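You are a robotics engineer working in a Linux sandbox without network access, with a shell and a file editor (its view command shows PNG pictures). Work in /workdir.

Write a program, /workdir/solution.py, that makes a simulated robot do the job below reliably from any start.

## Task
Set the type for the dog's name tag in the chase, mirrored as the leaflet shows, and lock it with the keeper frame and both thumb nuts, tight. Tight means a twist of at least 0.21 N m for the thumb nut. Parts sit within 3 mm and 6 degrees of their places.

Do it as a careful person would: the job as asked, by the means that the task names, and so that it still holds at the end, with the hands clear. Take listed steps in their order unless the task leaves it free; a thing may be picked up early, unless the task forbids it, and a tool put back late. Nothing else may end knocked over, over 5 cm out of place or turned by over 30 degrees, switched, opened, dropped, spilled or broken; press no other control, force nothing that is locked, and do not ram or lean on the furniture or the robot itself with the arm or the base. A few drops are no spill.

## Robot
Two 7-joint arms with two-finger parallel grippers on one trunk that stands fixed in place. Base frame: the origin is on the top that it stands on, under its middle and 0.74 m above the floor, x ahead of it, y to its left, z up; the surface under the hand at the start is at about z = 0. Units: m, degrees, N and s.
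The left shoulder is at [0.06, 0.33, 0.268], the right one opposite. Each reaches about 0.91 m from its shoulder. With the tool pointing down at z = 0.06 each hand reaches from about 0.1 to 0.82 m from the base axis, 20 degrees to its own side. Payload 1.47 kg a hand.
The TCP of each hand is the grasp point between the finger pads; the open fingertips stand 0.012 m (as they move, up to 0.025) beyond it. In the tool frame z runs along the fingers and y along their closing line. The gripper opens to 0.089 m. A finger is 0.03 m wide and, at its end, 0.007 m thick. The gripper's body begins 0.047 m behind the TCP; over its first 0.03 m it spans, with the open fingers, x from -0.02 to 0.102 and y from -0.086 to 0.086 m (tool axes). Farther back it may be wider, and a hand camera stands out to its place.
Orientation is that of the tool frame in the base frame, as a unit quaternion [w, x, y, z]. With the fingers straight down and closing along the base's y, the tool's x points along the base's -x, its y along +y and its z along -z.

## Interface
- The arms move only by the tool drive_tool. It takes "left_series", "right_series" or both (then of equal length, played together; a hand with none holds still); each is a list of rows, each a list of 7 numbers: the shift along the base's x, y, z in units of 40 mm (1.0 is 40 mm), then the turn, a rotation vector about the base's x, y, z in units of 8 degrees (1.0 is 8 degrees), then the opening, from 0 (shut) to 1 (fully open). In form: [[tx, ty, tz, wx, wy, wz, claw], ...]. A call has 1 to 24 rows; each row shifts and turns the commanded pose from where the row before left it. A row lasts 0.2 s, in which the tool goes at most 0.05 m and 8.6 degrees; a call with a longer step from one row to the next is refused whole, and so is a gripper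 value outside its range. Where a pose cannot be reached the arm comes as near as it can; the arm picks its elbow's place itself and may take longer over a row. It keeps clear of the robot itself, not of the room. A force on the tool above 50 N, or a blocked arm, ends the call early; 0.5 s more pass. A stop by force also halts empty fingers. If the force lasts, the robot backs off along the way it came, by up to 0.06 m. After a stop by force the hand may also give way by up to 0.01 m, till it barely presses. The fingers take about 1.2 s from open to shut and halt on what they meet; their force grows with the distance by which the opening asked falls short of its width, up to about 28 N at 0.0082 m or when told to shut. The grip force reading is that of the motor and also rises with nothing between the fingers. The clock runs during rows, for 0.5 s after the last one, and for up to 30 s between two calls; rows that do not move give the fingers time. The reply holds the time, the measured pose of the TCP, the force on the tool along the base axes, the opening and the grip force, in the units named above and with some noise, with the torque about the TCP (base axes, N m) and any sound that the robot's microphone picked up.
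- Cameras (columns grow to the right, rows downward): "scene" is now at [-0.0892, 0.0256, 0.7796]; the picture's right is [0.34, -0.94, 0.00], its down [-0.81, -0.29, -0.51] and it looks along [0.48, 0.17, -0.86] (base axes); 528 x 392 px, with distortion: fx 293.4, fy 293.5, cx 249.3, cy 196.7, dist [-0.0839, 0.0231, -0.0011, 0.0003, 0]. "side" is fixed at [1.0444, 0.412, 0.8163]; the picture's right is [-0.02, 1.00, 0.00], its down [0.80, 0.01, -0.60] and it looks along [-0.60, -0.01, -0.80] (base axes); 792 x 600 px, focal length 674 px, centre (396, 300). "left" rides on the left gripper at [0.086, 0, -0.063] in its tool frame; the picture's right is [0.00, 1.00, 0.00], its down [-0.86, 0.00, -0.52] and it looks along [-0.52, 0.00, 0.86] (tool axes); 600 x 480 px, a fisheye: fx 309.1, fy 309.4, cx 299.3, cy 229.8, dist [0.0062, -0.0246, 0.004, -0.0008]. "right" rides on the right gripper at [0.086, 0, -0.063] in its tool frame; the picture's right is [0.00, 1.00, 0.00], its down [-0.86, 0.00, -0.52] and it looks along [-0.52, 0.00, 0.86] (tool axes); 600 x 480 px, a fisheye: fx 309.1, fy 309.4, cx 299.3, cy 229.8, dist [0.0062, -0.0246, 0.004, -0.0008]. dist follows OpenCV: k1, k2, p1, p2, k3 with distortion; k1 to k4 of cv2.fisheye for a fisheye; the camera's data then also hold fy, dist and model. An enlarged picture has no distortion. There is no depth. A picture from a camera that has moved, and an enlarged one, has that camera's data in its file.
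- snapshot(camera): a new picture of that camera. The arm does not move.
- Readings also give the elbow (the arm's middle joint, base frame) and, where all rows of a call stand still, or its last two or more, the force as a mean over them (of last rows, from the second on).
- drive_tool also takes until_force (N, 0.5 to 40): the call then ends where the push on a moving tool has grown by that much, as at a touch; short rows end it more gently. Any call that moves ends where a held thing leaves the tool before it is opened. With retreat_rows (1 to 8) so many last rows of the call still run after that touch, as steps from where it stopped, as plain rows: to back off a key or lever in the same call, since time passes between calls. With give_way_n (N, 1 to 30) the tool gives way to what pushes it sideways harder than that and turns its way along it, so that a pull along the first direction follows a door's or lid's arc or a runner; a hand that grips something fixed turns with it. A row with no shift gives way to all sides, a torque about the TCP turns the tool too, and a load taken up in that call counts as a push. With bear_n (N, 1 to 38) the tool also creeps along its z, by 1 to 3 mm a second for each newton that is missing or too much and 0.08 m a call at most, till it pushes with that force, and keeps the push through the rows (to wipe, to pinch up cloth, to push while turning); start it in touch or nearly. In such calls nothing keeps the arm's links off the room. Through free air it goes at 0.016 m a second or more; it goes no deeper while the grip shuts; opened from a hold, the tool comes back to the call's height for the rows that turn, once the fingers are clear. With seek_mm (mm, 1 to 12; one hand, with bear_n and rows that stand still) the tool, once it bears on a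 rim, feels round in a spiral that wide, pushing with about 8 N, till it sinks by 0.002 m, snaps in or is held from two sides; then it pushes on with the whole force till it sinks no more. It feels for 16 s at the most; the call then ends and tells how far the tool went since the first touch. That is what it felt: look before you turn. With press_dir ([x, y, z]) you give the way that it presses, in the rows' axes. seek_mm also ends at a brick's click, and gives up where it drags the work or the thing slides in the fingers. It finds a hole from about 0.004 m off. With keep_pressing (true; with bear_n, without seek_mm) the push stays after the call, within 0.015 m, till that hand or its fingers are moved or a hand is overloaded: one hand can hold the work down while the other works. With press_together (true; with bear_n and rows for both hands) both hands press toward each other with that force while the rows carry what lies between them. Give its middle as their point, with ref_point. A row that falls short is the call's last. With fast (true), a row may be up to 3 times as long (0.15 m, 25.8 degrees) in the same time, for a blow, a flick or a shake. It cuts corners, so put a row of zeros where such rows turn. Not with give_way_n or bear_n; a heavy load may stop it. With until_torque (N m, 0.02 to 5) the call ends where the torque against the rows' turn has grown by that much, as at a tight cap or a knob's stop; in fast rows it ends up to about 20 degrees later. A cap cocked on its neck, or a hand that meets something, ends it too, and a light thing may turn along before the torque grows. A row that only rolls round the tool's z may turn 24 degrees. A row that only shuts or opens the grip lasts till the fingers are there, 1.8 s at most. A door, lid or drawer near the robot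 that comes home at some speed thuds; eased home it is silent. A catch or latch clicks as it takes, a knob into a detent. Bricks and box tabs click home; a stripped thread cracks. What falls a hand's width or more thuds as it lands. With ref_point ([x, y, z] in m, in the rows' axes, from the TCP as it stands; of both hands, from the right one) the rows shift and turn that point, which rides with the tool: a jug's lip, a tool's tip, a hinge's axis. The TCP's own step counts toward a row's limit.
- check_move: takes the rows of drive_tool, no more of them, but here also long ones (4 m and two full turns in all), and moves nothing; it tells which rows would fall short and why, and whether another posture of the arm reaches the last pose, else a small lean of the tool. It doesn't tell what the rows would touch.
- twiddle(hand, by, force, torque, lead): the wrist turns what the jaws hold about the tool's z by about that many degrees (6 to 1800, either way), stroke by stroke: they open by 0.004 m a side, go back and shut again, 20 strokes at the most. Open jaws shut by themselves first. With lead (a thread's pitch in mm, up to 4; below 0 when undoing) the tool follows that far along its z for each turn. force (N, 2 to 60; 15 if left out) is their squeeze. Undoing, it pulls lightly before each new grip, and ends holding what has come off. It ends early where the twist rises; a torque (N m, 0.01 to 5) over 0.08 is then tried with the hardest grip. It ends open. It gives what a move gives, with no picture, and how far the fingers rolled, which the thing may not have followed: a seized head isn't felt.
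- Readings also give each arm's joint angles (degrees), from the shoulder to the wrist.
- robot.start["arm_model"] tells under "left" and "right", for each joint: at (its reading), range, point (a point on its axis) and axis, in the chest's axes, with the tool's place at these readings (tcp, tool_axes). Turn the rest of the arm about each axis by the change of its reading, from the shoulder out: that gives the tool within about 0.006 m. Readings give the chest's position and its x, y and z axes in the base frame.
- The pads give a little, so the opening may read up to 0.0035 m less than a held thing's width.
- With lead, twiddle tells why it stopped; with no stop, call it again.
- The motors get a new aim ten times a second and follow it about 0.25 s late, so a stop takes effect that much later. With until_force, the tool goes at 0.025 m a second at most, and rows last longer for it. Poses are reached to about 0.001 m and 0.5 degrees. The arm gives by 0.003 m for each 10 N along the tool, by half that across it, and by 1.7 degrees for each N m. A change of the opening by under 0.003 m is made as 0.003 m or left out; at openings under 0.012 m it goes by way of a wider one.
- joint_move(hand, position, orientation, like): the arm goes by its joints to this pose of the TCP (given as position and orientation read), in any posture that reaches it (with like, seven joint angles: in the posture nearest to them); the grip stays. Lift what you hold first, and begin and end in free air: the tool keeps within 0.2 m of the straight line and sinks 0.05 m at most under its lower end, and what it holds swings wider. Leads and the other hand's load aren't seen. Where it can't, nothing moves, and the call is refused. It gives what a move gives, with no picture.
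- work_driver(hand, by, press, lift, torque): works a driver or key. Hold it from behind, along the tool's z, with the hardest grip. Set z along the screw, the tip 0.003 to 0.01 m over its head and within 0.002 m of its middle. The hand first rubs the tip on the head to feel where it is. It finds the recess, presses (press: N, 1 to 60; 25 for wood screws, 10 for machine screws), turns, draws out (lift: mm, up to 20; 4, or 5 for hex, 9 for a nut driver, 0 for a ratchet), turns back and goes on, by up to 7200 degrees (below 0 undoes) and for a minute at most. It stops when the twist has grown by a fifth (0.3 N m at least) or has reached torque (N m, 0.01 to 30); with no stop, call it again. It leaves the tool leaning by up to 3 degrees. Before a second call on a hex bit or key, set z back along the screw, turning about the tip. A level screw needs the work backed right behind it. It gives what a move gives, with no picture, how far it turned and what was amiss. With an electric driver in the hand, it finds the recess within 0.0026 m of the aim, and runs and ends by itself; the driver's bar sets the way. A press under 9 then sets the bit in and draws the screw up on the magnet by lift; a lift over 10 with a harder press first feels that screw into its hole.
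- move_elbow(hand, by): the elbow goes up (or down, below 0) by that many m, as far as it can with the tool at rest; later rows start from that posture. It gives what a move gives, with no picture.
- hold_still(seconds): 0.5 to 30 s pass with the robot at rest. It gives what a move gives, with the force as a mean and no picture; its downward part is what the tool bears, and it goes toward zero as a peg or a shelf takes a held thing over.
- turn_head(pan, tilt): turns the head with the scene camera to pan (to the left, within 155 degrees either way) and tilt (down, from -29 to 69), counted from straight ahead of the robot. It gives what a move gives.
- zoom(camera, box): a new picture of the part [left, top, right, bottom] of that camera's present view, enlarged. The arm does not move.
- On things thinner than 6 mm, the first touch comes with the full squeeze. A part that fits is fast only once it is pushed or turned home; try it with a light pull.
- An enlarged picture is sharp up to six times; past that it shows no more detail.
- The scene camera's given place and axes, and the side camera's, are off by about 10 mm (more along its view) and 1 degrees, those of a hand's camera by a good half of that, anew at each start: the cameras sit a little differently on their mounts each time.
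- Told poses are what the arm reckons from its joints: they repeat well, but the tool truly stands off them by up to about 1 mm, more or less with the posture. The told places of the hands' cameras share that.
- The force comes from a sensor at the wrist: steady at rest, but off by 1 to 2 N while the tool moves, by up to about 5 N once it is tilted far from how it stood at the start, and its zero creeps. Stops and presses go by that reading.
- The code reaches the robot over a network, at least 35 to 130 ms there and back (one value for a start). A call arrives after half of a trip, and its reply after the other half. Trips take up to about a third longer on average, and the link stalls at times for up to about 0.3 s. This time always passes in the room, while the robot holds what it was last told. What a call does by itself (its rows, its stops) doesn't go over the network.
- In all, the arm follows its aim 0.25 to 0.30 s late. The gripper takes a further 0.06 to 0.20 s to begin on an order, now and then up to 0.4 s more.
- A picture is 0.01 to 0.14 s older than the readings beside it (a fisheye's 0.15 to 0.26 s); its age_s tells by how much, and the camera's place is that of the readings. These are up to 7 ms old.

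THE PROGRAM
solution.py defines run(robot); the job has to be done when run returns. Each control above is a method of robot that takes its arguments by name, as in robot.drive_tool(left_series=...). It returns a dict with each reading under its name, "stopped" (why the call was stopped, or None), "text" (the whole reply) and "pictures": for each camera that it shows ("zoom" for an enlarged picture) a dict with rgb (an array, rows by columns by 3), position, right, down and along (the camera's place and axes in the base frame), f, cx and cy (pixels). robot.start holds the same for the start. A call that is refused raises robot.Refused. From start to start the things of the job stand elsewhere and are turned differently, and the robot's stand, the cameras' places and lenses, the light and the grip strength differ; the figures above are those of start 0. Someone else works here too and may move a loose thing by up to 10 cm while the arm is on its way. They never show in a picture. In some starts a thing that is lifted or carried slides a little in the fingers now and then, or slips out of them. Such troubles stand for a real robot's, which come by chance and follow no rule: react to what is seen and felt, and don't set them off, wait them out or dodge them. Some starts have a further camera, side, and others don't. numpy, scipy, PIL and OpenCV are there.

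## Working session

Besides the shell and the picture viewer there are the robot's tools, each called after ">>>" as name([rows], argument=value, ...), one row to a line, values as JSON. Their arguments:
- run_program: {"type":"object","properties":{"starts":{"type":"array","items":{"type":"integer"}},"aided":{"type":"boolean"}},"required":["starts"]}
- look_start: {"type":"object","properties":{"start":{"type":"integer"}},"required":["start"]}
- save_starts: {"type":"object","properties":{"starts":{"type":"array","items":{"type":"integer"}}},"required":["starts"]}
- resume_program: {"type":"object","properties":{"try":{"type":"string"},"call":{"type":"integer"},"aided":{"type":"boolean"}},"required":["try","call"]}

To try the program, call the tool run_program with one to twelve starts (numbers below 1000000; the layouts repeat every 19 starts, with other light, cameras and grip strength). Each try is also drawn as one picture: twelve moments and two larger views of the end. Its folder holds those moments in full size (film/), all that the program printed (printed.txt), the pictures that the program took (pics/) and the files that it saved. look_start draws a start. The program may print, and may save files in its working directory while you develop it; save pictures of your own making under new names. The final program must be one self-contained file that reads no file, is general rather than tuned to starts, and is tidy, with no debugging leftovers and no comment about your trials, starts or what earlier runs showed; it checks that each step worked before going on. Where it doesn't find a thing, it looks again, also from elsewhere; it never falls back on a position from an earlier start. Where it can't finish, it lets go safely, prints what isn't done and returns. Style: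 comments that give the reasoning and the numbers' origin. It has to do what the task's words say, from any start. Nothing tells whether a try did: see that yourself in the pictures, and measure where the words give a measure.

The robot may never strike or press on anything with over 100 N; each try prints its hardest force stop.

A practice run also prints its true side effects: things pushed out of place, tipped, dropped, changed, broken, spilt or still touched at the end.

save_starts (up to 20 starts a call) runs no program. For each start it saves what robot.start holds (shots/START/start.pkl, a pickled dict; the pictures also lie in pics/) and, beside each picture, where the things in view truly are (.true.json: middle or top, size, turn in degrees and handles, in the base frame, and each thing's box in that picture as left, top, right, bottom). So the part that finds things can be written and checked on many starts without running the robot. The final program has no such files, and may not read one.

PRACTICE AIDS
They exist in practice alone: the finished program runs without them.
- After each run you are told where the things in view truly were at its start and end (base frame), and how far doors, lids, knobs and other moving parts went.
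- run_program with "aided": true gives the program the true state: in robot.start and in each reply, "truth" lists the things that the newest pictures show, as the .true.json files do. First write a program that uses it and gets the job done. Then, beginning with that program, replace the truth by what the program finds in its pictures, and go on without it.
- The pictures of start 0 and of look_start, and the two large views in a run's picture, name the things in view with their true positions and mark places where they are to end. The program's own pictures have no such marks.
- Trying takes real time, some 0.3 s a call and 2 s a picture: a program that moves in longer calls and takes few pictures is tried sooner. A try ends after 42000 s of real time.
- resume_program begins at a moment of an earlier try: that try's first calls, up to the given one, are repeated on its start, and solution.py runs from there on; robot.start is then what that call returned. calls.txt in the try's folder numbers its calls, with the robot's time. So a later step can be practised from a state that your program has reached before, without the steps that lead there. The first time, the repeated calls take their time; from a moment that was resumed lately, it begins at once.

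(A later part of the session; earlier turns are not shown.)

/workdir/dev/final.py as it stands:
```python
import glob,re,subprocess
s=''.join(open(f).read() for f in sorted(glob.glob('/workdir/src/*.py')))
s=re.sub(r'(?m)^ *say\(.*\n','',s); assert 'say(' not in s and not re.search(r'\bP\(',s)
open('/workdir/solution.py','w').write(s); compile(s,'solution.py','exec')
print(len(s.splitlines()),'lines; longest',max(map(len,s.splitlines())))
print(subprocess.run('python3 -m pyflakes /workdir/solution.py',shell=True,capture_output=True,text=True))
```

View /workdir/runs/050_start72/film.png

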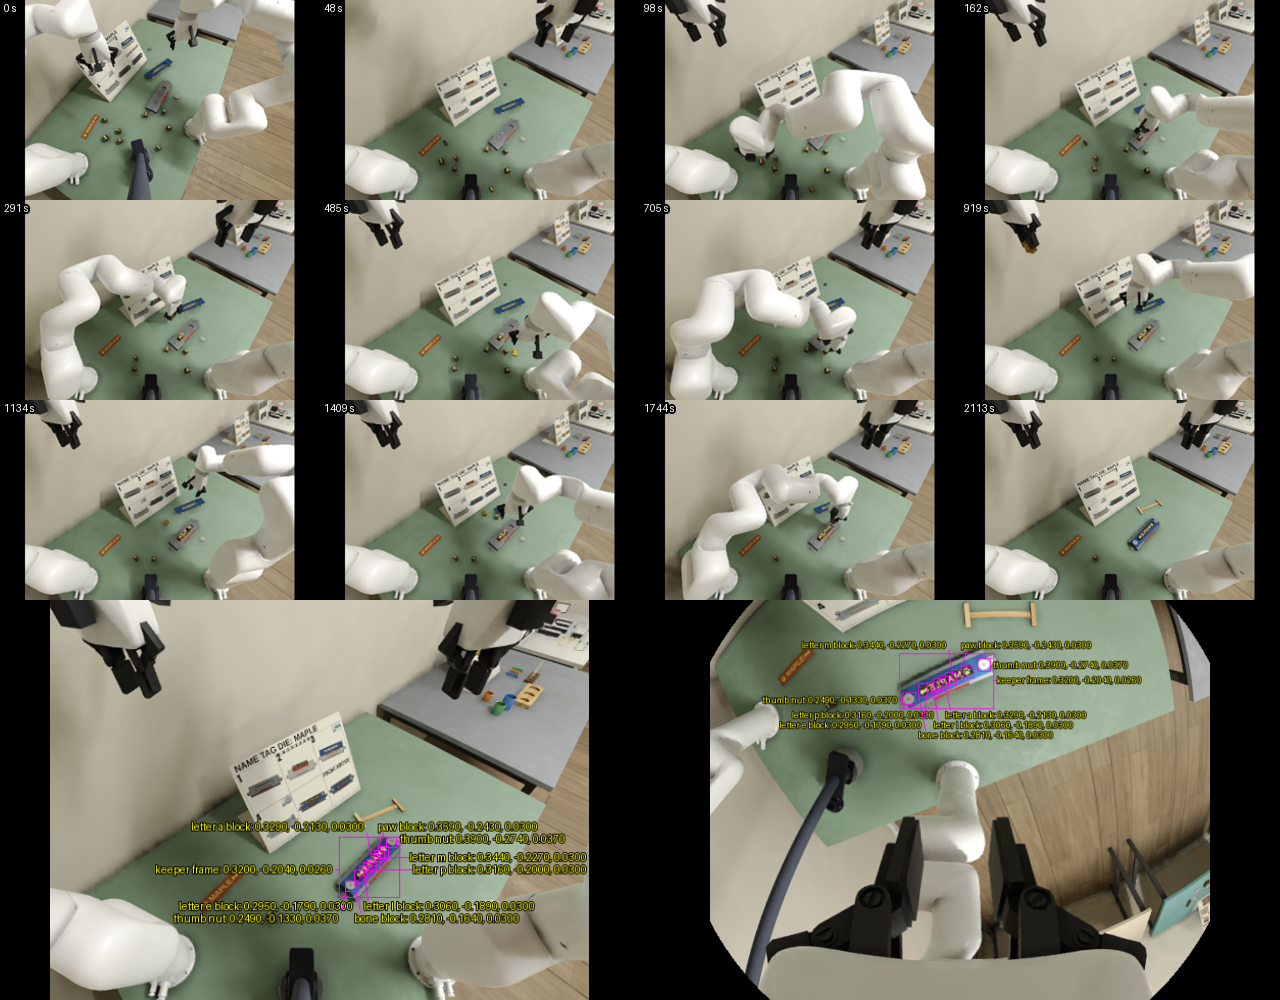

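```bash
cd /workdir && cat dev/cfg.json && python3 dev/final.py && sed -n 1,460p solution.py
```

```text
{}
2308 lines; longest 118
CompletedProcess(args='python3 -m pyflakes /workdir/solution.py', returncode=1, stdout='', stderr='
python3.13: No module named pyflakes\n')
"""Set the name tag's type in the chase and lock it with the keeper and both nuts.

Lengths are in mm and angles in degrees; metres appear only in the robot's calls.
A pose is a 4 x 4 matrix in the base frame.
"""
from contextlib import suppress
from copy import copy
from functools import cached_property
from itertools import chain, product

import cv2
import numpy as np
from scipy.ndimage import gaussian_filter, gaussian_filter1d
from scipy.optimize import least_squares
from scipy.spatial import ConvexHull
from scipy.spatial.transform import Rotation


class Trouble(Exception):
    """A step did not work; the caller may look again and retry."""


class NoWay(Trouble):
    """An arm cannot get to a pose from where it is."""


# ---------------------------------------------------------------- poses

def shift(x=0.0, y=0.0, z=0.0):
    pose = np.eye(4)
    pose[:3, 3] = x, y, z
    return pose


def turn(x=0.0, y=0.0, z=0.0):
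    """The pose that turns by this rotation vector."""
    pose = np.eye(4)
    pose[:3, :3] = cv2.Rodrigues(np.radians([float(x), float(y), float(z)]))[0]
    return pose


def level(x, y, z=0.0, yaw=0.0):
    return shift(x, y, z) @ turn(z=yaw)


def inverse(pose):
    return np.linalg.inv(pose)


def apply(pose, points):
    return np.asarray(points, float) @ pose[:3, :3].T + pose[:3, 3]


def yaw_of(pose):
    return np.degrees(np.arctan2(pose[1, 0], pose[0, 0]))


def wrap(angle):
    return (angle + 180.0) % 360.0 - 180.0


def step_between(a, b):
    """Shift and rotation vector, both in base axes, that lead from pose a to pose b."""
    spin = Rotation.from_matrix(b[:3, :3] @ a[:3, :3].T).as_rotvec(degrees=True)
    return b[:3, 3] - a[:3, 3], spin


def apart(a, b):
    """Distance of two poses along the table."""
    return np.hypot(*(a[:2, 3] - b[:2, 3]))


def is_near(a, b, distance, angle):
    move, spin = step_between(a, b)
    return np.linalg.norm(move) < distance and np.linalg.norm(spin) < angle


def grid(xs, ys, zs):
    return np.array([(x, y, z) for x in xs for y in ys for z in zs], float)


DOWN = turn(x=180)  # the tool pointing down, its camera on the +x side


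# ---------------------------------------------------------------- pictures

class View:
    """A picture together with its camera's pose (x right, y down, z along)."""

    def __init__(self, picture):
        self.rgb = np.asarray(picture['rgb'], np.float32)
        self.focal = np.array([picture['f'], picture.get('fy', picture['f'])])
        self.centre = np.array([picture['cx'], picture['cy']]) - 0.5
        self.lens, self.dist = picture.get('model'), picture.get('dist')
        self.pose = shift(*np.asarray(picture['position']) * 1000)
        axes = np.array([picture[k] for k in ('right', 'down', 'along')]).T
        self.pose[:3, :3] = Rotation.from_matrix(axes).as_matrix()
        self.screens = []  # solids known to stand in the picture

    @cached_property
    def masks(self):
        """Which pixels have the colour of the table, brass, the keeper, the stripe or the leather tag, or none.
        Hues are log(red / green) and log(blue / green), less the same for the green table,
        which takes out the camera's colour cast and the shadows."""
        smooth = np.log(cv2.GaussianBlur(self.rgb, (0, 0), 1.0) + 8)
        hue = smooth[..., ::2] - smooth[..., 1:2]
        greenness = -hue.max(2)
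        hue -= np.median(hue[greenness >= np.percentile(greenness, 85)], axis=0)
        red, blue = hue.transpose(2, 0, 1)
        masks = {'table': (np.abs(red) < 0.13) & (np.abs(blue) < 0.25) & (red + blue < 0.2),
                 'brass': (red > 0.15) & (red < 0.75) & (red - blue > 0.4),
                 'blue': (blue > 0.35) & (blue - red > 0.55),
                 'red': (red > 0.5) & (blue > -0.08),
                 'leather': red > 0.55}  # it measures 0.6 to 0.9, the blocks 0.48 at most
        plain, light = ~np.any(list(masks.values()), 0), smooth.mean(2)
        masks['dark'] = plain & (light < np.median(light[greenness > np.median(greenness)]) - 0.55)
        masks['grey'] = plain & ~masks['dark']
        return {name: mask.astype(np.float32) for name, mask in masks.items()}

    def project(self, points):
        local = (np.asarray(points, float) - self.pose[:3, 3]) @ self.pose[:3, :3]
        xy = local[..., :2] / np.maximum(local[..., 2:], 1.0)
        r2 = (xy ** 2).sum(-1, keepdims=True) + 1e-12
        if self.lens == 'fisheye':
            t = np.arctan(np.sqrt(r2))
            xy = xy / np.sqrt(r2) * t * np.polyval([*self.dist[::-1], 1], t * t)
        elif self.dist is not None:
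            k1, k2, p1, p2, k3 = self.dist
            skew = 2 * (p2 * xy[..., :1] + p1 * xy[..., 1:])
            xy = xy * (np.polyval([k3, k2, k1, 1], r2) + skew) + r2 * [p2, p1]
        return xy * self.focal + self.centre

    def shows(self, pixels, margin=2):
        size = np.array(self.rgb.shape[1::-1])
        return ((pixels >= margin) & (pixels <= size - 1 - margin)).all(-1)

    def sees(self, points):
        """Which points no known solid hides."""
        hidden = [solid.hides(self.pose[:3, 3], points) for solid in self.screens]
        return ~np.any([np.zeros(len(points), bool), *hidden], 0)

    def sample(self, pixels, image=None):
        """Values at an (n, m, 2) array of pixel positions; 0 outside the picture."""
        image = self.rgb if image is None else image
        return cv2.remap(image, pixels.astype(np.float32), None, cv2.INTER_LINEAR)

    def scale(self, point):
        """Pixels per mm at a point."""
        return self.focal[0] / max((point - self.pose[:3, 3]) @ self.pose[:3, 2], 1.0)

    def flat(self, plane, half, per_mm, image=None):
        """The square of +-half about a pose, seen squarely: columns run along its x,
        rows along its y, and the pose's origin is the middle pixel."""
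        image = self.rgb if image is None else image
        ticks = np.arange(-round(half * per_mm), round(half * per_mm) + 1) / per_mm
        x, y = np.meshgrid(ticks, ticks)
        shrink = self.scale(plane[:3, 3]) / per_mm
        if shrink > 1.5:
            image = cv2.GaussianBlur(image, (0, 0), min(0.35 * shrink, 8))
        return self.sample(self.project(apply(plane, np.dstack([x, y, 0 * x]))), image)

    def box_round(self, points, pad):
        """The zoom box that holds these points, or None if they are out of view."""
        pixels, size = self.project(points), np.array(self.rgb.shape[1::-1])
        low = np.clip(pixels.min(0) - pad, 0, size)
        high = np.clip(pixels.max(0) + pad, 0, size)
        return [int(v) for v in (*low, *high)] if (high - low).min() >= 12 else None


def lines(*segments):
    """Edge model from (start, end, count): rows of a point and the edge's direction."""
    rows = []
    for start, end, count in segments:
        start, along = np.array(start, float), np.subtract(end, start)
        for t in np.linspace(0.06, 0.94, count):
            rows.append([*(start + t * along), *(along / np.linalg.norm(along))])
    return np.array(rows)


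def rectangle(half_x, half_y, z, along, across):
    corners = [(-half_x, -half_y, z), (half_x, -half_y, z), (half_x, half_y, z), (-half_x, half_y, z)]
    return lines(*[(corners[i], corners[(i + 1) % 4], across if i % 2 else along) for i in range(4)])


def circle(radius, z, count, x=0.0):
    a = np.arange(count) * 2 * np.pi / count
    return np.c_[x + radius * np.cos(a), radius * np.sin(a), z + 0 * a, -np.sin(a), np.cos(a), 0 * a]


def drawn(view, pose, model):
    """A model in a picture: its pixels, and the directions along and across its edges."""
    pixels = view.project(apply(pose, model[:, :3]))
    along = view.project(apply(pose, model[:, :3] + 0.2 * model[:, 3:])) - pixels
    along /= np.linalg.norm(along, axis=1, keepdims=True) + 1e-9
    return pixels, along, along[:, ::-1] * [-1, 1]


def likeliest(view, pose, model, changes, blur):
    """Of some changes to a pose, the one that lays the model best on the picture's edges.
    blur (mm) suits the spacing of the changes."""
    if len(model) == 0:
        return pose
    normal = drawn(view, pose, model)[2]
    sigma = max(blur * view.scale(apply(pose, model[:, :3].mean(0))), 0.8)
    smooth = cv2.GaussianBlur(np.log(view.rgb + 12), (0, 0), sigma)
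    pixels = view.project(np.array([apply(pose @ change, model[:, :3]) for change in changes]))
    slope = sum(view.sample(pixels, np.gradient(smooth, axis=1 - k)) * normal[:, k, None] for k in (0, 1))
    return pose @ changes[np.tanh(8 * sigma * np.linalg.norm(slope, axis=2)).sum(1).argmax()]


def find_edges(view, pose, model, reach):
    """For each model point, the sharpest colour step within reach (mm) across its edge.
    Gives the pixels found, the edges' normals in the picture and which were found."""
    pixels, along, normal = drawn(view, pose, model)
    span = np.clip(reach * view.scale(apply(pose, model[:, :3].mean(0))), 2.0, 60.0)
    offsets = np.arange(-span - 2, span + 2.01, 0.25)
    across = pixels[:, None] + normal[:, None] * offsets[:, None]
    profile = np.mean([view.sample(across + k * along[:, None]) for k in range(-2, 3)], 0)
    slope = 4 * np.linalg.norm(gaussian_filter1d(profile, 4, axis=1, order=1), axis=2)
    rows, peak = np.arange(len(model)), 8 + slope[:, 8:-8].argmax(1)
    before, top, after = (slope[rows, peak + k] for k in (-1, 0, 1))
    fine = np.clip(0.5 * (before - after) / np.minimum(before - 2 * top + after, -1e-6), -1, 1)
    # 2 grey levels a pixel stands clear of the cameras' grain.
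    found = (top > 2) & (top >= before) & (top >= after)
    found &= view.shows(across[:, 0]) & view.shows(across[:, -1])
    return pixels + normal * (offsets[peak] + 0.25 * fine)[:, None], normal, found


def fit_edges(sightings, pose, spread, reaches):
    """Fit a pose to the edges in one or more (view, model) pairs.

    spread holds how far the pose may be off along and about its own axes; 0 keeps
    that axis fixed. Gives the pose and the share of model points that lie on an edge.
    """
    spread = np.array(spread, float)
    free, pivot = spread > 0, shift(z=sightings[0][1][:, 2].mean())

    def posed(x):
        d = np.zeros(6)
        d[free] = x * spread[free]
        return pose @ pivot @ shift(*d[:3]) @ turn(*d[3:]) @ inverse(pivot)

    def misses(x, least=0.6, size=0.1):
        """In units of how good an edge is: about 0.6 pixels, or 0.1 mm where it is rounded."""
        moved = posed(x)
        return np.concatenate([
            ((view.project(apply(moved, model[:, :3])) - pixels) * normal).sum(1)[found] / max(least, size * scale)
            for (view, model), (pixels, normal, found), scale in zip(sightings, edges, scales)])

    scales = [view.scale(apply(pose, model[:, :3].mean(0))) for view, model in sightings]
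    x = np.zeros(free.sum())
    for i, reach in enumerate(reaches):
        edges = [find_edges(view, posed(x), model, reach) for view, model in sightings]
        x = least_squares(lambda v: np.r_[misses(v), v], x, loss='cauchy' if i else 'soft_l1').x
    # A highlight on a rounded edge shifts it by up to 0.35 mm.
    return posed(x), (np.abs(misses(x, 1.5, 0.38)) < 1).sum() / sum(len(model) for _, model in sightings)

# ---------------------------------------------------------------- arms and hands

FULL_OPENING = 88.8
CAMERA_MOUNT = np.array([[0, -0.8554, -0.5180, 86], [1, 0, 0, 0],
                         [0, -0.5180, 0.8554, -63], [0, 0, 0, 1]])  # as given, in the tool frame
# What the fit to the fingers' rounded outlines lacks, measured against the level chase and by touch.
OUTLINE_BIAS = shift(0.5, 0, 16.7) @ turn(y=0.6) @ shift(z=-15)


def tip_reach(opening):
    """How far the fingertips stand beyond the TCP. They swing on 55 mm links, which
    gives the stated 12 mm when open and 25 mm at most."""
    return np.sqrt(55 ** 2 - (opening / 2 - 8.9) ** 2) - 30.0


def finger_edges(opening, side):
    """Outline of one finger in the tool frame, as measured in its camera's pictures:
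    the pad's end and far edge, the plate's outer edge and its near corner.
    Also gives each point's way out of the finger."""
    model = lines(((-10, 0, -0.5), (10, 0, -0.5), 14), ((-14.8, 0, -34), (-14.8, 0, -6), 20),
                  ((15.58, 6.93, -11), (15.58, 6.93, -5), 8), ((15.37, 2.8, -1.35), (15.37, 5.6, -1.35), 8))
    model[:, 1:3] += opening / 2 - 0.08, 0.982 * tip_reach(opening) - 1.6
    outward = np.array([[0, -1, 0]] * 34 + [[0, 1, 0]] * 8 + [[0.7, 0, 0.7]] * 8)
    return model * [1, side, 1, 1, side, 1], outward * [1, side, 1]


class Kinematics:
    """The arm's model from robot.start. Postures keep joint 3 at zero, so the elbow stays
    above the line from shoulder to wrist and each pose has just one posture."""

    def __init__(self, start, side):
        model = start['arm_model'][side]
        chest = shift(*np.array(start['chest position']) * 1000)
        chest[:3, :3] = np.array(start['chest axes']).T
        self.at, self.range = np.array(model['at']), np.array(model['range'])
        self.points = apply(chest, np.array(model['point']) * 1000)
        self.axes = np.array(model['axis']) @ chest[:3, :3].T
        self.axes /= np.linalg.norm(self.axes, axis=1, keepdims=True)
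        tool = shift(*np.array(model['tcp']) * 1000)
        tool[:3, :3] = np.array(model['tool_axes']).T
        self.tool = chest @ tool
        self.shoulder = self.points[0]
        self.roll_sense = np.sign(self.axes[6] @ self.tool[:3, 2])  # the two arms count it oppositely

    def forward(self, joints):
        """The tool's pose, and a point on each joint's axis and that axis."""
        rot, offset = np.eye(3), np.zeros(3)
        points, axes = np.empty((7, 3)), np.empty((7, 3))
        for i, angle in enumerate(np.radians(joints - self.at)):
            points[i], axes[i] = rot @ self.points[i] + offset, rot @ self.axes[i]
            rot = rot @ cv2.Rodrigues(self.axes[i] * angle)[0]
            offset = points[i] - rot @ self.points[i]
        moved = shift(*offset)
        moved[:3, :3] = rot
        return moved @ self.tool, points, axes

    def solve(self, pose):
        """The posture for a pose, or None if it lacks room to the joints' ends, to the
        stretched elbow (joint 4 near 23) or to the straight wrist (joint 6 near 0)."""
        wrist = apply(pose, [0, 0, -247]) - self.shoulder
        if np.linalg.norm(wrist) > 730:
            return None
        heading = np.degrees(np.arctan2(wrist[1], wrist[0])) * np.sign(self.axes[0, 2])
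        joints, used = np.array([heading, 0, 0, 110, 0, 70, 0]), [0, 1, 3, 4, 5]
        for _ in range(30):
            tool, points, axes = self.forward(joints)
            miss = np.r_[pose[:3, 3] - tool[:3, 3], 200 * (pose[:3, 2] - tool[:3, 2])]
            if np.linalg.norm(miss) < 0.5:
                break
            jacobian = np.c_[np.cross(axes, tool[:3, 3] - points), 200 * np.cross(axes, tool[:3, 2])][used]
            step = np.degrees(np.linalg.solve(jacobian @ jacobian.T + 20 * np.eye(5), jacobian @ miss))
            joints[used] += step * min(1, 25 / np.abs(step).max())
        else:
            return None
        joints[6] = step_between(tool, pose)[1] @ axes[6]
        inside = (joints > self.range[:, 0] + 4).all() and (joints < self.range[:, 1] - 4).all()
        return joints if inside and joints[3] > 36 and joints[5] > 10 else None


class Hand:
    """One arm with its gripper and its camera."""

    def __init__(self, robot, side):
        self.robot, self.side = robot, side
        self.kinematics = Kinematics(robot.start, side)
        self.opening_asked = FULL_OPENING
        self.read(robot.start)
        self.lens = View(robot.snapshot(camera=side)['pictures'][side])
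        self.mount = CAMERA_MOUNT

    def read(self, reply):
        w, x, y, z = reply[self.side + '_orientation']
        self.pose = shift(*np.array(reply[self.side + '_position']) * 1000)
        self.pose[:3, :3] = Rotation.from_quat([x, y, z, w]).as_matrix()
        self.joints = np.array(reply[self.side + '_joint angles'], float)
        self.opening = reply[self.side + '_grip_width'] * 1000
        self.force = np.array(reply.get(self.side + '_mean force', reply[self.side + '_ft_force']))
        self.torque = np.array(reply[self.side + '_torque'])
        self.stopped = reply['stopped']
        return reply

    @property
    def wound(self):
        """How far joint 7 is turned clockwise, as seen from behind the tool."""
        return self.joints[6] * self.kinematics.roll_sense

    def rows(self, start, end, speed=150.0, spin=35.0):
        """Rows of 0.2 s for a straight move at these speeds (mm and degrees a second)."""
        move, rot = step_between(start, end)
        count = int(max(np.linalg.norm(move) / speed, np.linalg.norm(rot) / spin) / 0.2) + 1
        row = [*(move / count / 40), *(rot / count / 8), self.opening_asked / FULL_OPENING]
        return [[float(v) for v in row]] * count

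    def drive(self, rows, **options):
        for i in range(0, len(rows), 24):
            self.read(self.robot.drive_tool(**{self.side + '_series': rows[i:i + 24]}, **options))
            if self.stopped:
                break

    def rest(self, count=2):
        self.drive(self.rows(self.pose, self.pose) * count)

    def grip(self, opening):
        if opening != self.opening_asked:
            self.opening_asked = opening
            self.rest()

    def move(self, *poses, speed=150.0, **options):
        """Straight lines through these poses. True unless the robot stopped on the way.
        Two still rows let the arm, which lags by 0.3 s, settle before it is read."""
        rows = [row for a, b in zip((self.pose, *poses), poses) for row in self.rows(a, b, speed)]
        self.drive(rows + self.rows(self.pose, self.pose) * 2, **options)
        return not self.stopped

    def roll(self, angle, spin=115.0, sink=0.0, **options):
        """Turn the upright tool clockwise, as seen from above. The first row stands still,
        so a new opening is reached before the turn begins."""
        count = int(abs(angle) / spin / 0.2) + 1
        axis, still = self.pose[:3, 2] / count, self.rows(self.pose, self.pose)
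        row = [*(axis * sink / 40), *(axis * angle / 8), self.opening_asked / FULL_OPENING]
        self.drive(still + [[float(v) for v in row]] * count + still * 2, **options)

    def can_move(self, *poses):
        """Whether the robot, by its own model of itself, can go through these poses."""
        rows = [self.rows(a, b, 1e5, 1e5)[0] for a, b in zip((self.pose, *poses), poses)]
        return 'fall short' not in self.robot.check_move(**{self.side + '_series': rows})['text']

    def swing(self, joints, pose=None):
        """Go to a posture by the joints."""
        pose = self.kinematics.forward(joints)[0] if pose is None else pose
        x, y, z, w = Rotation.from_matrix(pose[:3, :3]).as_quat().tolist()
        self.read(self.robot.joint_move(hand=self.side, position=(pose[:3, 3] / 1000).tolist(),
                                        orientation=[w, x, y, z], like=joints.tolist()))

    def look(self, points=None, pad=4):
        """An enlarged picture of these points, or the whole fisheye picture. The camera's
        told place wanders by 1 mm against the tool's, so it is taken from the tool's."""
        if points is None:
            view = View(self.robot.snapshot(camera=self.side)['pictures'][self.side])
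        else:
            self.lens.pose = self.pose @ self.mount
            box = self.lens.box_round(points, pad)
            if box is None:
                raise Trouble('the hand camera cannot see the place')
            view = View(self.robot.zoom(camera=self.side, box=box)['pictures']['zoom'])
        view.pose = self.pose @ self.mount
        return view

    def calibrate(self):
        """Find where the camera really sits (up to 12 mm off) from the fingers' outlines at
        two openings. Whatever it sees is then known relative to the fingers themselves."""
        self.mount, sightings, matches = CAMERA_MOUNT, [], []
        for opening, groups in ((FULL_OPENING, [(-1,), (1,)]), (30, [(-1, 1)])):
            self.grip(opening)
            for sides in groups:
                fingers = [finger_edges(self.opening, side) for side in sides]
                view = self.look(apply(self.pose, np.vstack([m[:, :3] for m, _ in fingers])), pad=32)
                view.pose = CAMERA_MOUNT
                for model, outward in fingers:
                    sightings.append((view, model))
                    matches.append(self.match_outline(view, model[:, :3], outward))

        def misses(d):
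            return np.concatenate([(view.project(model[:, :3] + d) - pixels).ravel()
                                   for (view, model), pixels in zip(sightings, matches)])

        rough = shift(*least_squares(misses, np.zeros(3), loss='soft_l1', f_scale=5).x)
        fingers, share = fit_edges(sightings, rough, [10, 10, 10, 1, 1, 1], [3, 1.5, 0.6, 0.3])
        self.mount = OUTLINE_BIAS @ inverse(fingers) @ CAMERA_MOUNT
        return share

    @staticmethod
    def match_outline(view, points, outward):
        """Slide a finger's outline over the picture to where it has black inside only."""
        value = view.rgb.max(2).astype(float)
        black, light = np.percentile(value, [15, 70])
        dark = cv2.GaussianBlur(np.clip(1.5 - 2 * (value - black) / (light - black + 1), 0, 1), (0, 0), 3)
        slides = grid(range(-180, 181, 3), range(-180, 181, 3), [0])[:, None, :2]
        inner, outer = (view.sample(view.project(points + k * outward) + slides, dark) for k in (-1, 1))
        seen = view.shows(view.project(points + outward) + slides)
        return view.project(points) + slides[((inner - outer) * seen).sum(1).argmax()]
```

```bash
cd /workdir && cat src/c_vision.py
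```

```text
# ---------------------------------------------------------------- the parts
# Sizes were measured in enlarged hand-camera pictures and by touch. A loose part's frame
# lies in the middle of its underside. The chase's lies in the middle of its top, with x
# along the slot and the red FRONT stripe toward -y; a set block has the chase's axes.

ROW = ('bone', 'E', 'L', 'P', 'A', 'M', 'paw')  # the leaflet's order, seen from the front
WIDTH = {'bone': 25, 'E': 15.5, 'L': 14, 'P': 17, 'A': 19, 'M': 21, 'paw': 22, 'T': 18}
BLOCK_HEIGHT, BODY_HEIGHT, BODY_DEPTH, FOOT_DEPTH, FOOT_HEIGHT = 35.6, 33.7, 21.7, 25.7, 9.6
CHASE_HEIGHT, HALF_LENGTH, SLOT_LENGTH, SLOT_WIDTH, SLOT_DEPTH = 22.0, 113.25, 135.5, 26.3, 10.0
STUD_X, STUD_HEIGHT, PITCH = 99.75, 22.0, 1.0
KEEPER_WIDTH, KEEPER_HEIGHT, REST_HEIGHT = 50.0, 8.0, 12.0
NUT_WIDTH, NUT_HEIGHT, BOSS_HEIGHT = 28.0, 14.0, 5.0

# The raised, mirrored faces as strokes with round ends: (radius, corner, corner, ...).
GLYPHS = {
    'E': [(1.5, (-4.2, 6.8), (4.2, 6.8), (4.2, -6.8), (-4.2, -6.8)), (1.5, (-3.05, 0), (4.2, 0))],
    'L': [(1.5, (3.7, 6.8), (3.7, -6.8), (-3.7, -6.8))],
    'P': [(1.5, (4.55, -6.8), (4.55, 6.8), (-0.6, 6.8), (-2.5, 6.3), (-3.85, 4.9), (-4.35, 3.0),
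           (-3.85, 1.15), (-2.5, -0.25), (-0.6, -0.75), (4.55, -0.75))],
    'A': [(1.5, (-5.8, -6.8), (0, 6.8), (5.8, -6.8)), (1.5, (-4, -2.8), (4, -2.8))],
    'M': [(1.5, (-6.55, -6.8), (-6.55, 6.8), (0, -3.0), (6.55, 6.8), (6.55, -6.8))],
    'T': [(1.5, (-5.15, 6.8), (5.15, 6.8)), (1.5, (0, 6.8), (0, -6.8))],
    'bone': [(3.1, (-6.85, 0), (6.85, 0))] + [(3.07, (x, y), (x, y)) for x in (-6.85, 6.85) for y in (-2.2, 2.2)],
    'paw': [(r, (s * x, y), (s * x, y)) for s in (-1, 1)
            for r, x, y in ((2.3, 2.64, 6.8), (2.2, 6.5, 2.0), (3.85, 0, -1.55), (3.1, 2.85, -4.65))],
}


def glyph_distance(name, xy):
    """Distance from a glyph's outline, below zero inside it."""
    best = np.full(xy.shape[:-1], np.inf)
    for radius, *corners in GLYPHS[name]:
        for a, b in zip(np.array(corners), np.array(corners[1:])):
            t = np.clip((xy - a) @ (b - a) / ((b - a) @ (b - a) + 1e-9), 0, 1)
            best = np.minimum(best, np.linalg.norm(xy - a - t[..., None] * (b - a), axis=-1) - radius)
    return best


def face_pattern(name, per_mm):
    """Points on the top of a block or nut, and how bright each one is."""
    half = (9, 9) if name == 'nut' else (WIDTH[name] / 2 - 0.7, BODY_DEPTH / 2 - 0.6)
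    xy = np.dstack(np.meshgrid(*[np.arange(-int(h * per_mm), int(h * per_mm) + 1) / per_mm for h in half]))
    inside = np.linalg.norm(xy, axis=2) - 3.3 if name == 'nut' else -glyph_distance(name, xy)
    return xy, np.clip(0.5 + inside / 1.2, 0, 1).astype(np.float32)


def glyph_edges(name):
    xy = face_pattern(name, 10)[0]
    distance = glyph_distance(name, xy)
    contours = cv2.findContours((distance < 0).astype(np.uint8), cv2.RETR_LIST, cv2.CHAIN_APPROX_NONE)[0]
    col, row = np.vstack([c[::8, 0] for c in contours]).T
    normal = np.dstack(np.gradient(distance, 0.1)[::-1])[row, col]
    points = xy[row, col] - normal * distance[row, col, None]
    model = np.c_[points, np.full(len(row), BLOCK_HEIGHT), -normal[:, 1], normal[:, 0], 0 * row]
    return model[np.linalg.norm(normal, axis=1) > 0.97]  # leaves out the inner corners


def wall_edges(name):
    """The lines across a block's walls: the black plate's rim, the foot's top and its bottom."""
    half = WIDTH[name] / 2
    return np.vstack([rectangle(half - 0.72, BODY_DEPTH / 2 - 0.72, BODY_HEIGHT, 16, 16),
                      *[rectangle(half, FOOT_DEPTH / 2, z, 16, 16) for z in (10.1, 0.5)]])


WALLS = {name: wall_edges(name) for name in GLYPHS}
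EDGES = {name: glyph_edges(name) for name in GLYPHS}
EDGES['nut'] = np.vstack([circle(3.3, NUT_HEIGHT, 24), circle(13.2, NUT_HEIGHT, 48)])
# The plates' edges are rounded and show 0.4 to 0.5 mm inside their sizes.
EDGES['keeper'] = np.vstack([rectangle(112.7, 24.55, 7.6, 36, 10), rectangle(68.4, 11.6, 7.6, 20, 8),
                             circle(3.6, 7.6, 8, STUD_X), circle(3.6, 7.6, 8, -STUD_X)])
EDGES['chase'] = np.vstack([rectangle(112.7, 34.6, 0, 40, 14),  # its top, and the red stripe on it
                            lines(((-50, -27.95, 0), (50, -27.95, 0), 24),
                                  *[((x, -29, 0), (x, -34, 0), 8) for x in (-49.7, 49.7)])])


def size_of(name):
    if name in GLYPHS:
        return WIDTH[name], FOOT_DEPTH, BLOCK_HEIGHT
    return (NUT_WIDTH, NUT_WIDTH, NUT_HEIGHT) if name == 'nut' else (2 * HALF_LENGTH, KEEPER_WIDTH, KEEPER_HEIGHT)


def corners_of(name, pose, margin=0.0):
    x, y, z = size_of(name)
    return apply(pose, grid([-x / 2 - margin, x / 2 + margin], [-y / 2 - margin, y / 2 + margin], [0, z]))


def place_in_row(name):
    """A block's pose in the chase's frame. The row is packed from the slot's left end,
    which leaves 2 mm of play for the last block."""
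    before = sum(WIDTH[other] for other in ROW[:ROW.index(name)])
    return shift(before + WIDTH[name] / 2 - SLOT_LENGTH / 2, 0, -SLOT_DEPTH)


class Part:
    """A loose thing, where it was last seen, how sure that is and by how much it may be off."""

    def __init__(self, name, pose, score=1.0, error=18):
        self.name, self.pose, self.score, self.error = name, pose, score, error

    @property
    def is_standing(self):
        """Upright on the table, or the keeper on its rest."""
        height, tilt = (REST_HEIGHT, 1.5) if self.name == 'keeper' else (0, 8)
        return self.pose[2, 3] < height + 3 and self.pose[2, 2] > np.cos(np.radians(tilt))


# ---------------------------------------------------------------- finding them

def blobs(mask, plane, per_mm, close=1.0):
    """The patches of a mask made by View.flat: (pose, length, width, area) of each."""
    size = 2 * int(close * per_mm) + 1
    mask = cv2.morphologyEx((mask > 0.5).astype(np.uint8), cv2.MORPH_CLOSE, np.ones((size, size)))
    for contour in cv2.findContours(mask, cv2.RETR_EXTERNAL, cv2.CHAIN_APPROX_SIMPLE)[0]:
        middle, (a, b), angle = cv2.minAreaRect(contour)
        x, y = (np.array(middle) - len(mask) // 2) / per_mm
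        yield (plane @ level(x, y, 0, angle if a >= b else angle + 90), max(a, b) / per_mm,
               min(a, b) / per_mm, cv2.contourArea(contour) / per_mm ** 2)


def peaks(image, floor, radius):
    """Local maxima of a View.flat image, strongest first, in pixels from its middle."""
    image = image.copy()
    while True:
        _, value, _, spot = cv2.minMaxLoc(image)
        if value < floor:
            return
        cv2.circle(image, spot, int(radius), -1.0, -1)
        yield np.array(spot) - len(image) // 2, value


def share_in(view, mask, points):
    return float(view.sample(view.project(points)[None], mask).mean())


PATTERNS = {name: face_pattern(name, 1.5)[1] for name in (*GLYPHS, 'nut')}


def match(image, name):
    """Normalised correlation with a part's top. A chequer of 2 grey levels is laid over
    the picture, so that featureless patches score nothing."""
    chequer = np.indices(image.shape).sum(0) % 2 * 4 - 2
    return cv2.matchTemplate(image + chequer.astype(np.float32), PATTERNS[name], cv2.TM_CCOEFF_NORMED)


def read_glyph(view, plane, names=GLYPHS, half=28):
    """The glyph that best matches near a plane's origin: score, name and its face's pose."""
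    wide = view.flat(plane, 1.42 * half, 1.5, view.rgb[..., :2].mean(2))
    middle, keep = len(wide) // 2, int(half * 1.5)
    best = (-1.0, None, None)
    for angle in range(0, 360, 6):
        turned = cv2.warpAffine(wide, cv2.getRotationMatrix2D((middle, middle), angle, 1), wide.shape)
        turned = turned[middle - keep:middle + keep + 1, middle - keep:middle + keep + 1]
        for name in names:
            scores = match(turned, name)
            _, score, _, spot = cv2.minMaxLoc(scores)
            if score > best[0]:
                x, y = (np.array(spot) - np.array(scores.shape[::-1]) // 2) / 1.5
                best = score, name, plane @ turn(z=angle) @ shift(x, y)
    return best


def find_blocks(view, centre, half):
    """Standing blocks. The leather tag bears the same signs, but on brown, not on black,
    and has no brass sides; so brass is looked for first and then read."""
    masks, plane = view.masks, level(*centre, BLOCK_HEIGHT)
    brass = cv2.GaussianBlur(view.flat(plane @ shift(z=-14), half, 1.0, masks['brass']), (0, 0), 8)
    brass[brass < cv2.dilate(brass, np.ones((15, 15)))] = 0
    for spot, _ in peaks(brass, 0.25, 22):
        near = plane @ shift(*spot)
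        if share_in(view, masks['brass'], apply(near, circle(42, -10, 24)[:, :3])) > 0.45:
            continue  # the wooden floor
        score, name, face = read_glyph(view, near)
        xy, bright = face_pattern(name, 1.0)
        colours = view.sample(view.project(apply(face, np.dstack([xy, 0 * bright]))))
        ground, sign = np.median(colours[bright < 0.1], 0), np.median(colours[bright > 0.9], 0)
        if score > 0.78 and (ground[0] + 8) / (ground[1] + 8) < 1.25 * (sign[0] + 8) / (sign[1] + 8):
            yield Part(name, face @ shift(z=-BLOCK_HEIGHT), score)


def find_nuts(view, centre, half):
    """A nut is a grey disc with a dark hole, and table round it. Being polished, it may
    take on the table's green; then its hole has to be quite black."""
    masks, plane = view.masks, level(*centre, NUT_HEIGHT)
    grey = view.rgb.mean(2)
    for spot, score in peaks(match(view.flat(plane, half + 9, 1.5, grey), 'nut'), 0.8, 20):
        top = plane @ shift(*spot / 1.5)
        hole, disc, around = (apply(top, circle(r, z, 24)[:, :3]) for r, z in ((1, 0), (9.5, 0), (23, -7)))
        darkness = share_in(view, grey, hole) / share_in(view, grey, disc)
        colours = ('blue', 'red', 'brass') if darkness < 0.15 else ('blue', 'red', 'brass', 'table')
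        if (darkness < 0.6 and sum(share_in(view, masks[colour], disc) for colour in colours) < 0.3
                and share_in(view, masks['table'], around) > 0.45):
            yield Part('nut', top @ shift(z=-NUT_HEIGHT), score)


def find_keeper(view, centre, half):
    """The keeper is the one long blue thing. An end may be out of sight, so its edges
    decide where it lies along its length, and whether on its rest or on the table."""
    plane = level(*centre, REST_HEIGHT + KEEPER_HEIGHT)
    for pose, length, width, _ in blobs(view.flat(plane, half, 1.0, view.masks['blue']), plane, 1.0, 4):
        if 150 < length < 260 and 40 < width < 75:
            slack = max(HALF_LENGTH - length / 2, 0) + 16
            eye = apply(inverse(pose), view.pose[:3, 3])
            changes = [shift(x, y, -KEEPER_HEIGHT) @ shift(*(-eye * drop / eye[2]))
                       for x, y, drop in grid(np.arange(-slack, slack, 1.5), [-4, -2, 0, 2, 4], [0, REST_HEIGHT])]
            yield Part('keeper', likeliest(view, pose, EDGES['keeper'], changes, 0.8), 1.0 if length > 205 else 0.9)


def scan(view, centre, half):
    """All loose parts that a picture shows within a square on the table."""
    return [*find_blocks(view, centre, half), *find_nuts(view, centre, half)]


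def find_chase(view, centre, half):
    """The chase's pose from its red stripe; the grey body lies behind the stripe."""
    masks, plane = view.masks, level(*centre, CHASE_HEIGHT)
    body, beyond = grid(range(-100, 101, 20), [-20, 0, 25], [0]), grid(range(-100, 101, 20), [-55, 65], [0])
    best, found = 1.2, None
    for stripe, length, width, _ in blobs(view.flat(plane, half, 1.0, masks['red']), plane, 1.0):
        if 80 < length < 120 and width < 22:
            for flip in (0, 180):
                pose = stripe @ turn(z=flip) @ shift(y=31.5)
                score = (1 - share_in(view, masks['table'] + masks['brass'], apply(pose, body))
                         + share_in(view, masks['table'], apply(pose, beyond)))
                if score > best:
                    best, found = score, pose
    return found


def find_leaflet(views, guess, reach, spin):
    """The easel's pose, within reach and spin of a guess: the middle of the sheet's lower
    edge, with y pointing behind it. The sheet (420 wide, rising 265 over 134) is laid
    where it has most paper just inside its outline and table just outside."""
    contrasts = []
    for view in views:
        table, grey = view.masks['table'], view.rgb.mean(2)
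        paper = np.clip(grey / np.median(grey[table > 0]) - 0.5, 0, 1) * (1 - table)
        contrasts.append(cv2.GaussianBlur(paper - table, (0, 0), 1.0))
    slope = np.array([[1, 0, 0], [0, 134 / 297, 265 / 297], [0, 0, 0]])

    def best(pose, reach, step, spin, spin_step):
        inner = np.vstack([grid(range(-200, 201, 25), [step], [0]),
                           grid([step - 210, 210 - step], range(20, 291, 30), [0])]) @ slope
        outer = np.vstack([grid(range(-200, 201, 25), [-step], [0]),
                           grid([-step - 210, 210 + step], range(10, 131, 30), [0]) @ slope])
        ticks = np.arange(-reach, reach + 1, step)
        spots, options = grid(ticks, ticks, [0])[:, None] + pose[:3, 3], []
        for yaw in yaw_of(pose) + np.arange(-spin, spin + 0.1, spin_step):
            value = sum(sign * view.sample(view.project(apply(turn(z=yaw), points) + spots), contrast).mean(1)
                        for view, contrast in zip(views, contrasts) for sign, points in ((1, inner), (-1, outer)))
            options.append((value.max(), *spots[value.argmax(), 0, :2], yaw))
        value, x, y, yaw = max(options)
        return value, level(x, y, 0, yaw)

    value, pose = best(guess, reach, 10, spin, 3)
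    return best(pose, 12, 4, 3, 1)[1] if value > 0.8 else None


def visible_edges(name, pose, view):
    """The edges of a part that one view shows well. A glyph's walls are almost as bright
    as its face, so edges whose wall is turned to the camera are left out; so are edges
    seen at a grazing angle, where a small error of height makes a large one of place."""
    eye = apply(inverse(pose), view.pose[:3, 3])

    def facing(model, least, most):
        sight = eye - model[:, :3]
        slope = (sight[:, 0] * model[:, 4] - sight[:, 1] * model[:, 3]) / np.maximum(sight[:, 2], 1)
        return model[(slope > least) & (slope < most)]

    if name == 'stud':  # its flat end, 4 mm across, and its two flanks
        flanks = [3 * side * np.array([-eye[1], eye[0]]) / np.hypot(*eye[:2]) for side in (-1, 1)]
        model = np.vstack([circle(2, STUD_HEIGHT, 20), lines(*[((*f, 10), (*f, 19), 14) for f in flanks])])
    elif name in GLYPHS:
        model = np.vstack([facing(EDGES[name], -2.5, 0.12), facing(WALLS[name], 0.3, np.inf)])
    else:
        model = facing(EDGES[name], -1.6, 1.6)
    points = apply(pose, model[:, :3])
    return model[view.shows(view.project(points), 8) & view.sees(points)]


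def refine(name, pose, views, spread, reaches):
    """Fit a part to those of its edges that the pictures show."""
    sightings = [(view, visible_edges(name, pose, view)) for view in views]
    sightings = [(view, model) for view, model in sightings if len(model) >= 10]
    return fit_edges(sightings, pose, spread, reaches) if sightings else (pose, 0.0)


def pinpoint(name, pose, view, reach):
    """Fit an upright part of known height that lies within reach of a pose."""
    ticks = np.arange(-reach, reach + 0.1, 0.5)
    pose = likeliest(view, pose, visible_edges(name, pose, view), [shift(*d) for d in grid(ticks, ticks, [0])], 0.3)
    return refine(name, pose, [view], [1, 1, 0, 0, 0, 3 * (name not in ('nut', 'stud'))], [0.9, 0.5])


def track(name, pose, view):
    """Fit a gripped part anew. One picture can hardly tell a shift along its line of sight,
    so the fit allows only what the pads do: the part slides down, and the long keeper tips."""
    drops = [shift(z=-drop) for drop in np.arange(-1.2, 12, 0.4)]
    pose = likeliest(view, pose, visible_edges(name, pose, view), drops, 0.3)
    return refine(name, pose, [view], [0, 0.3, 2, 0, 0.7 * (name == 'keeper'), name != 'nut'], [1.2, 0.8, 0.5])
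```

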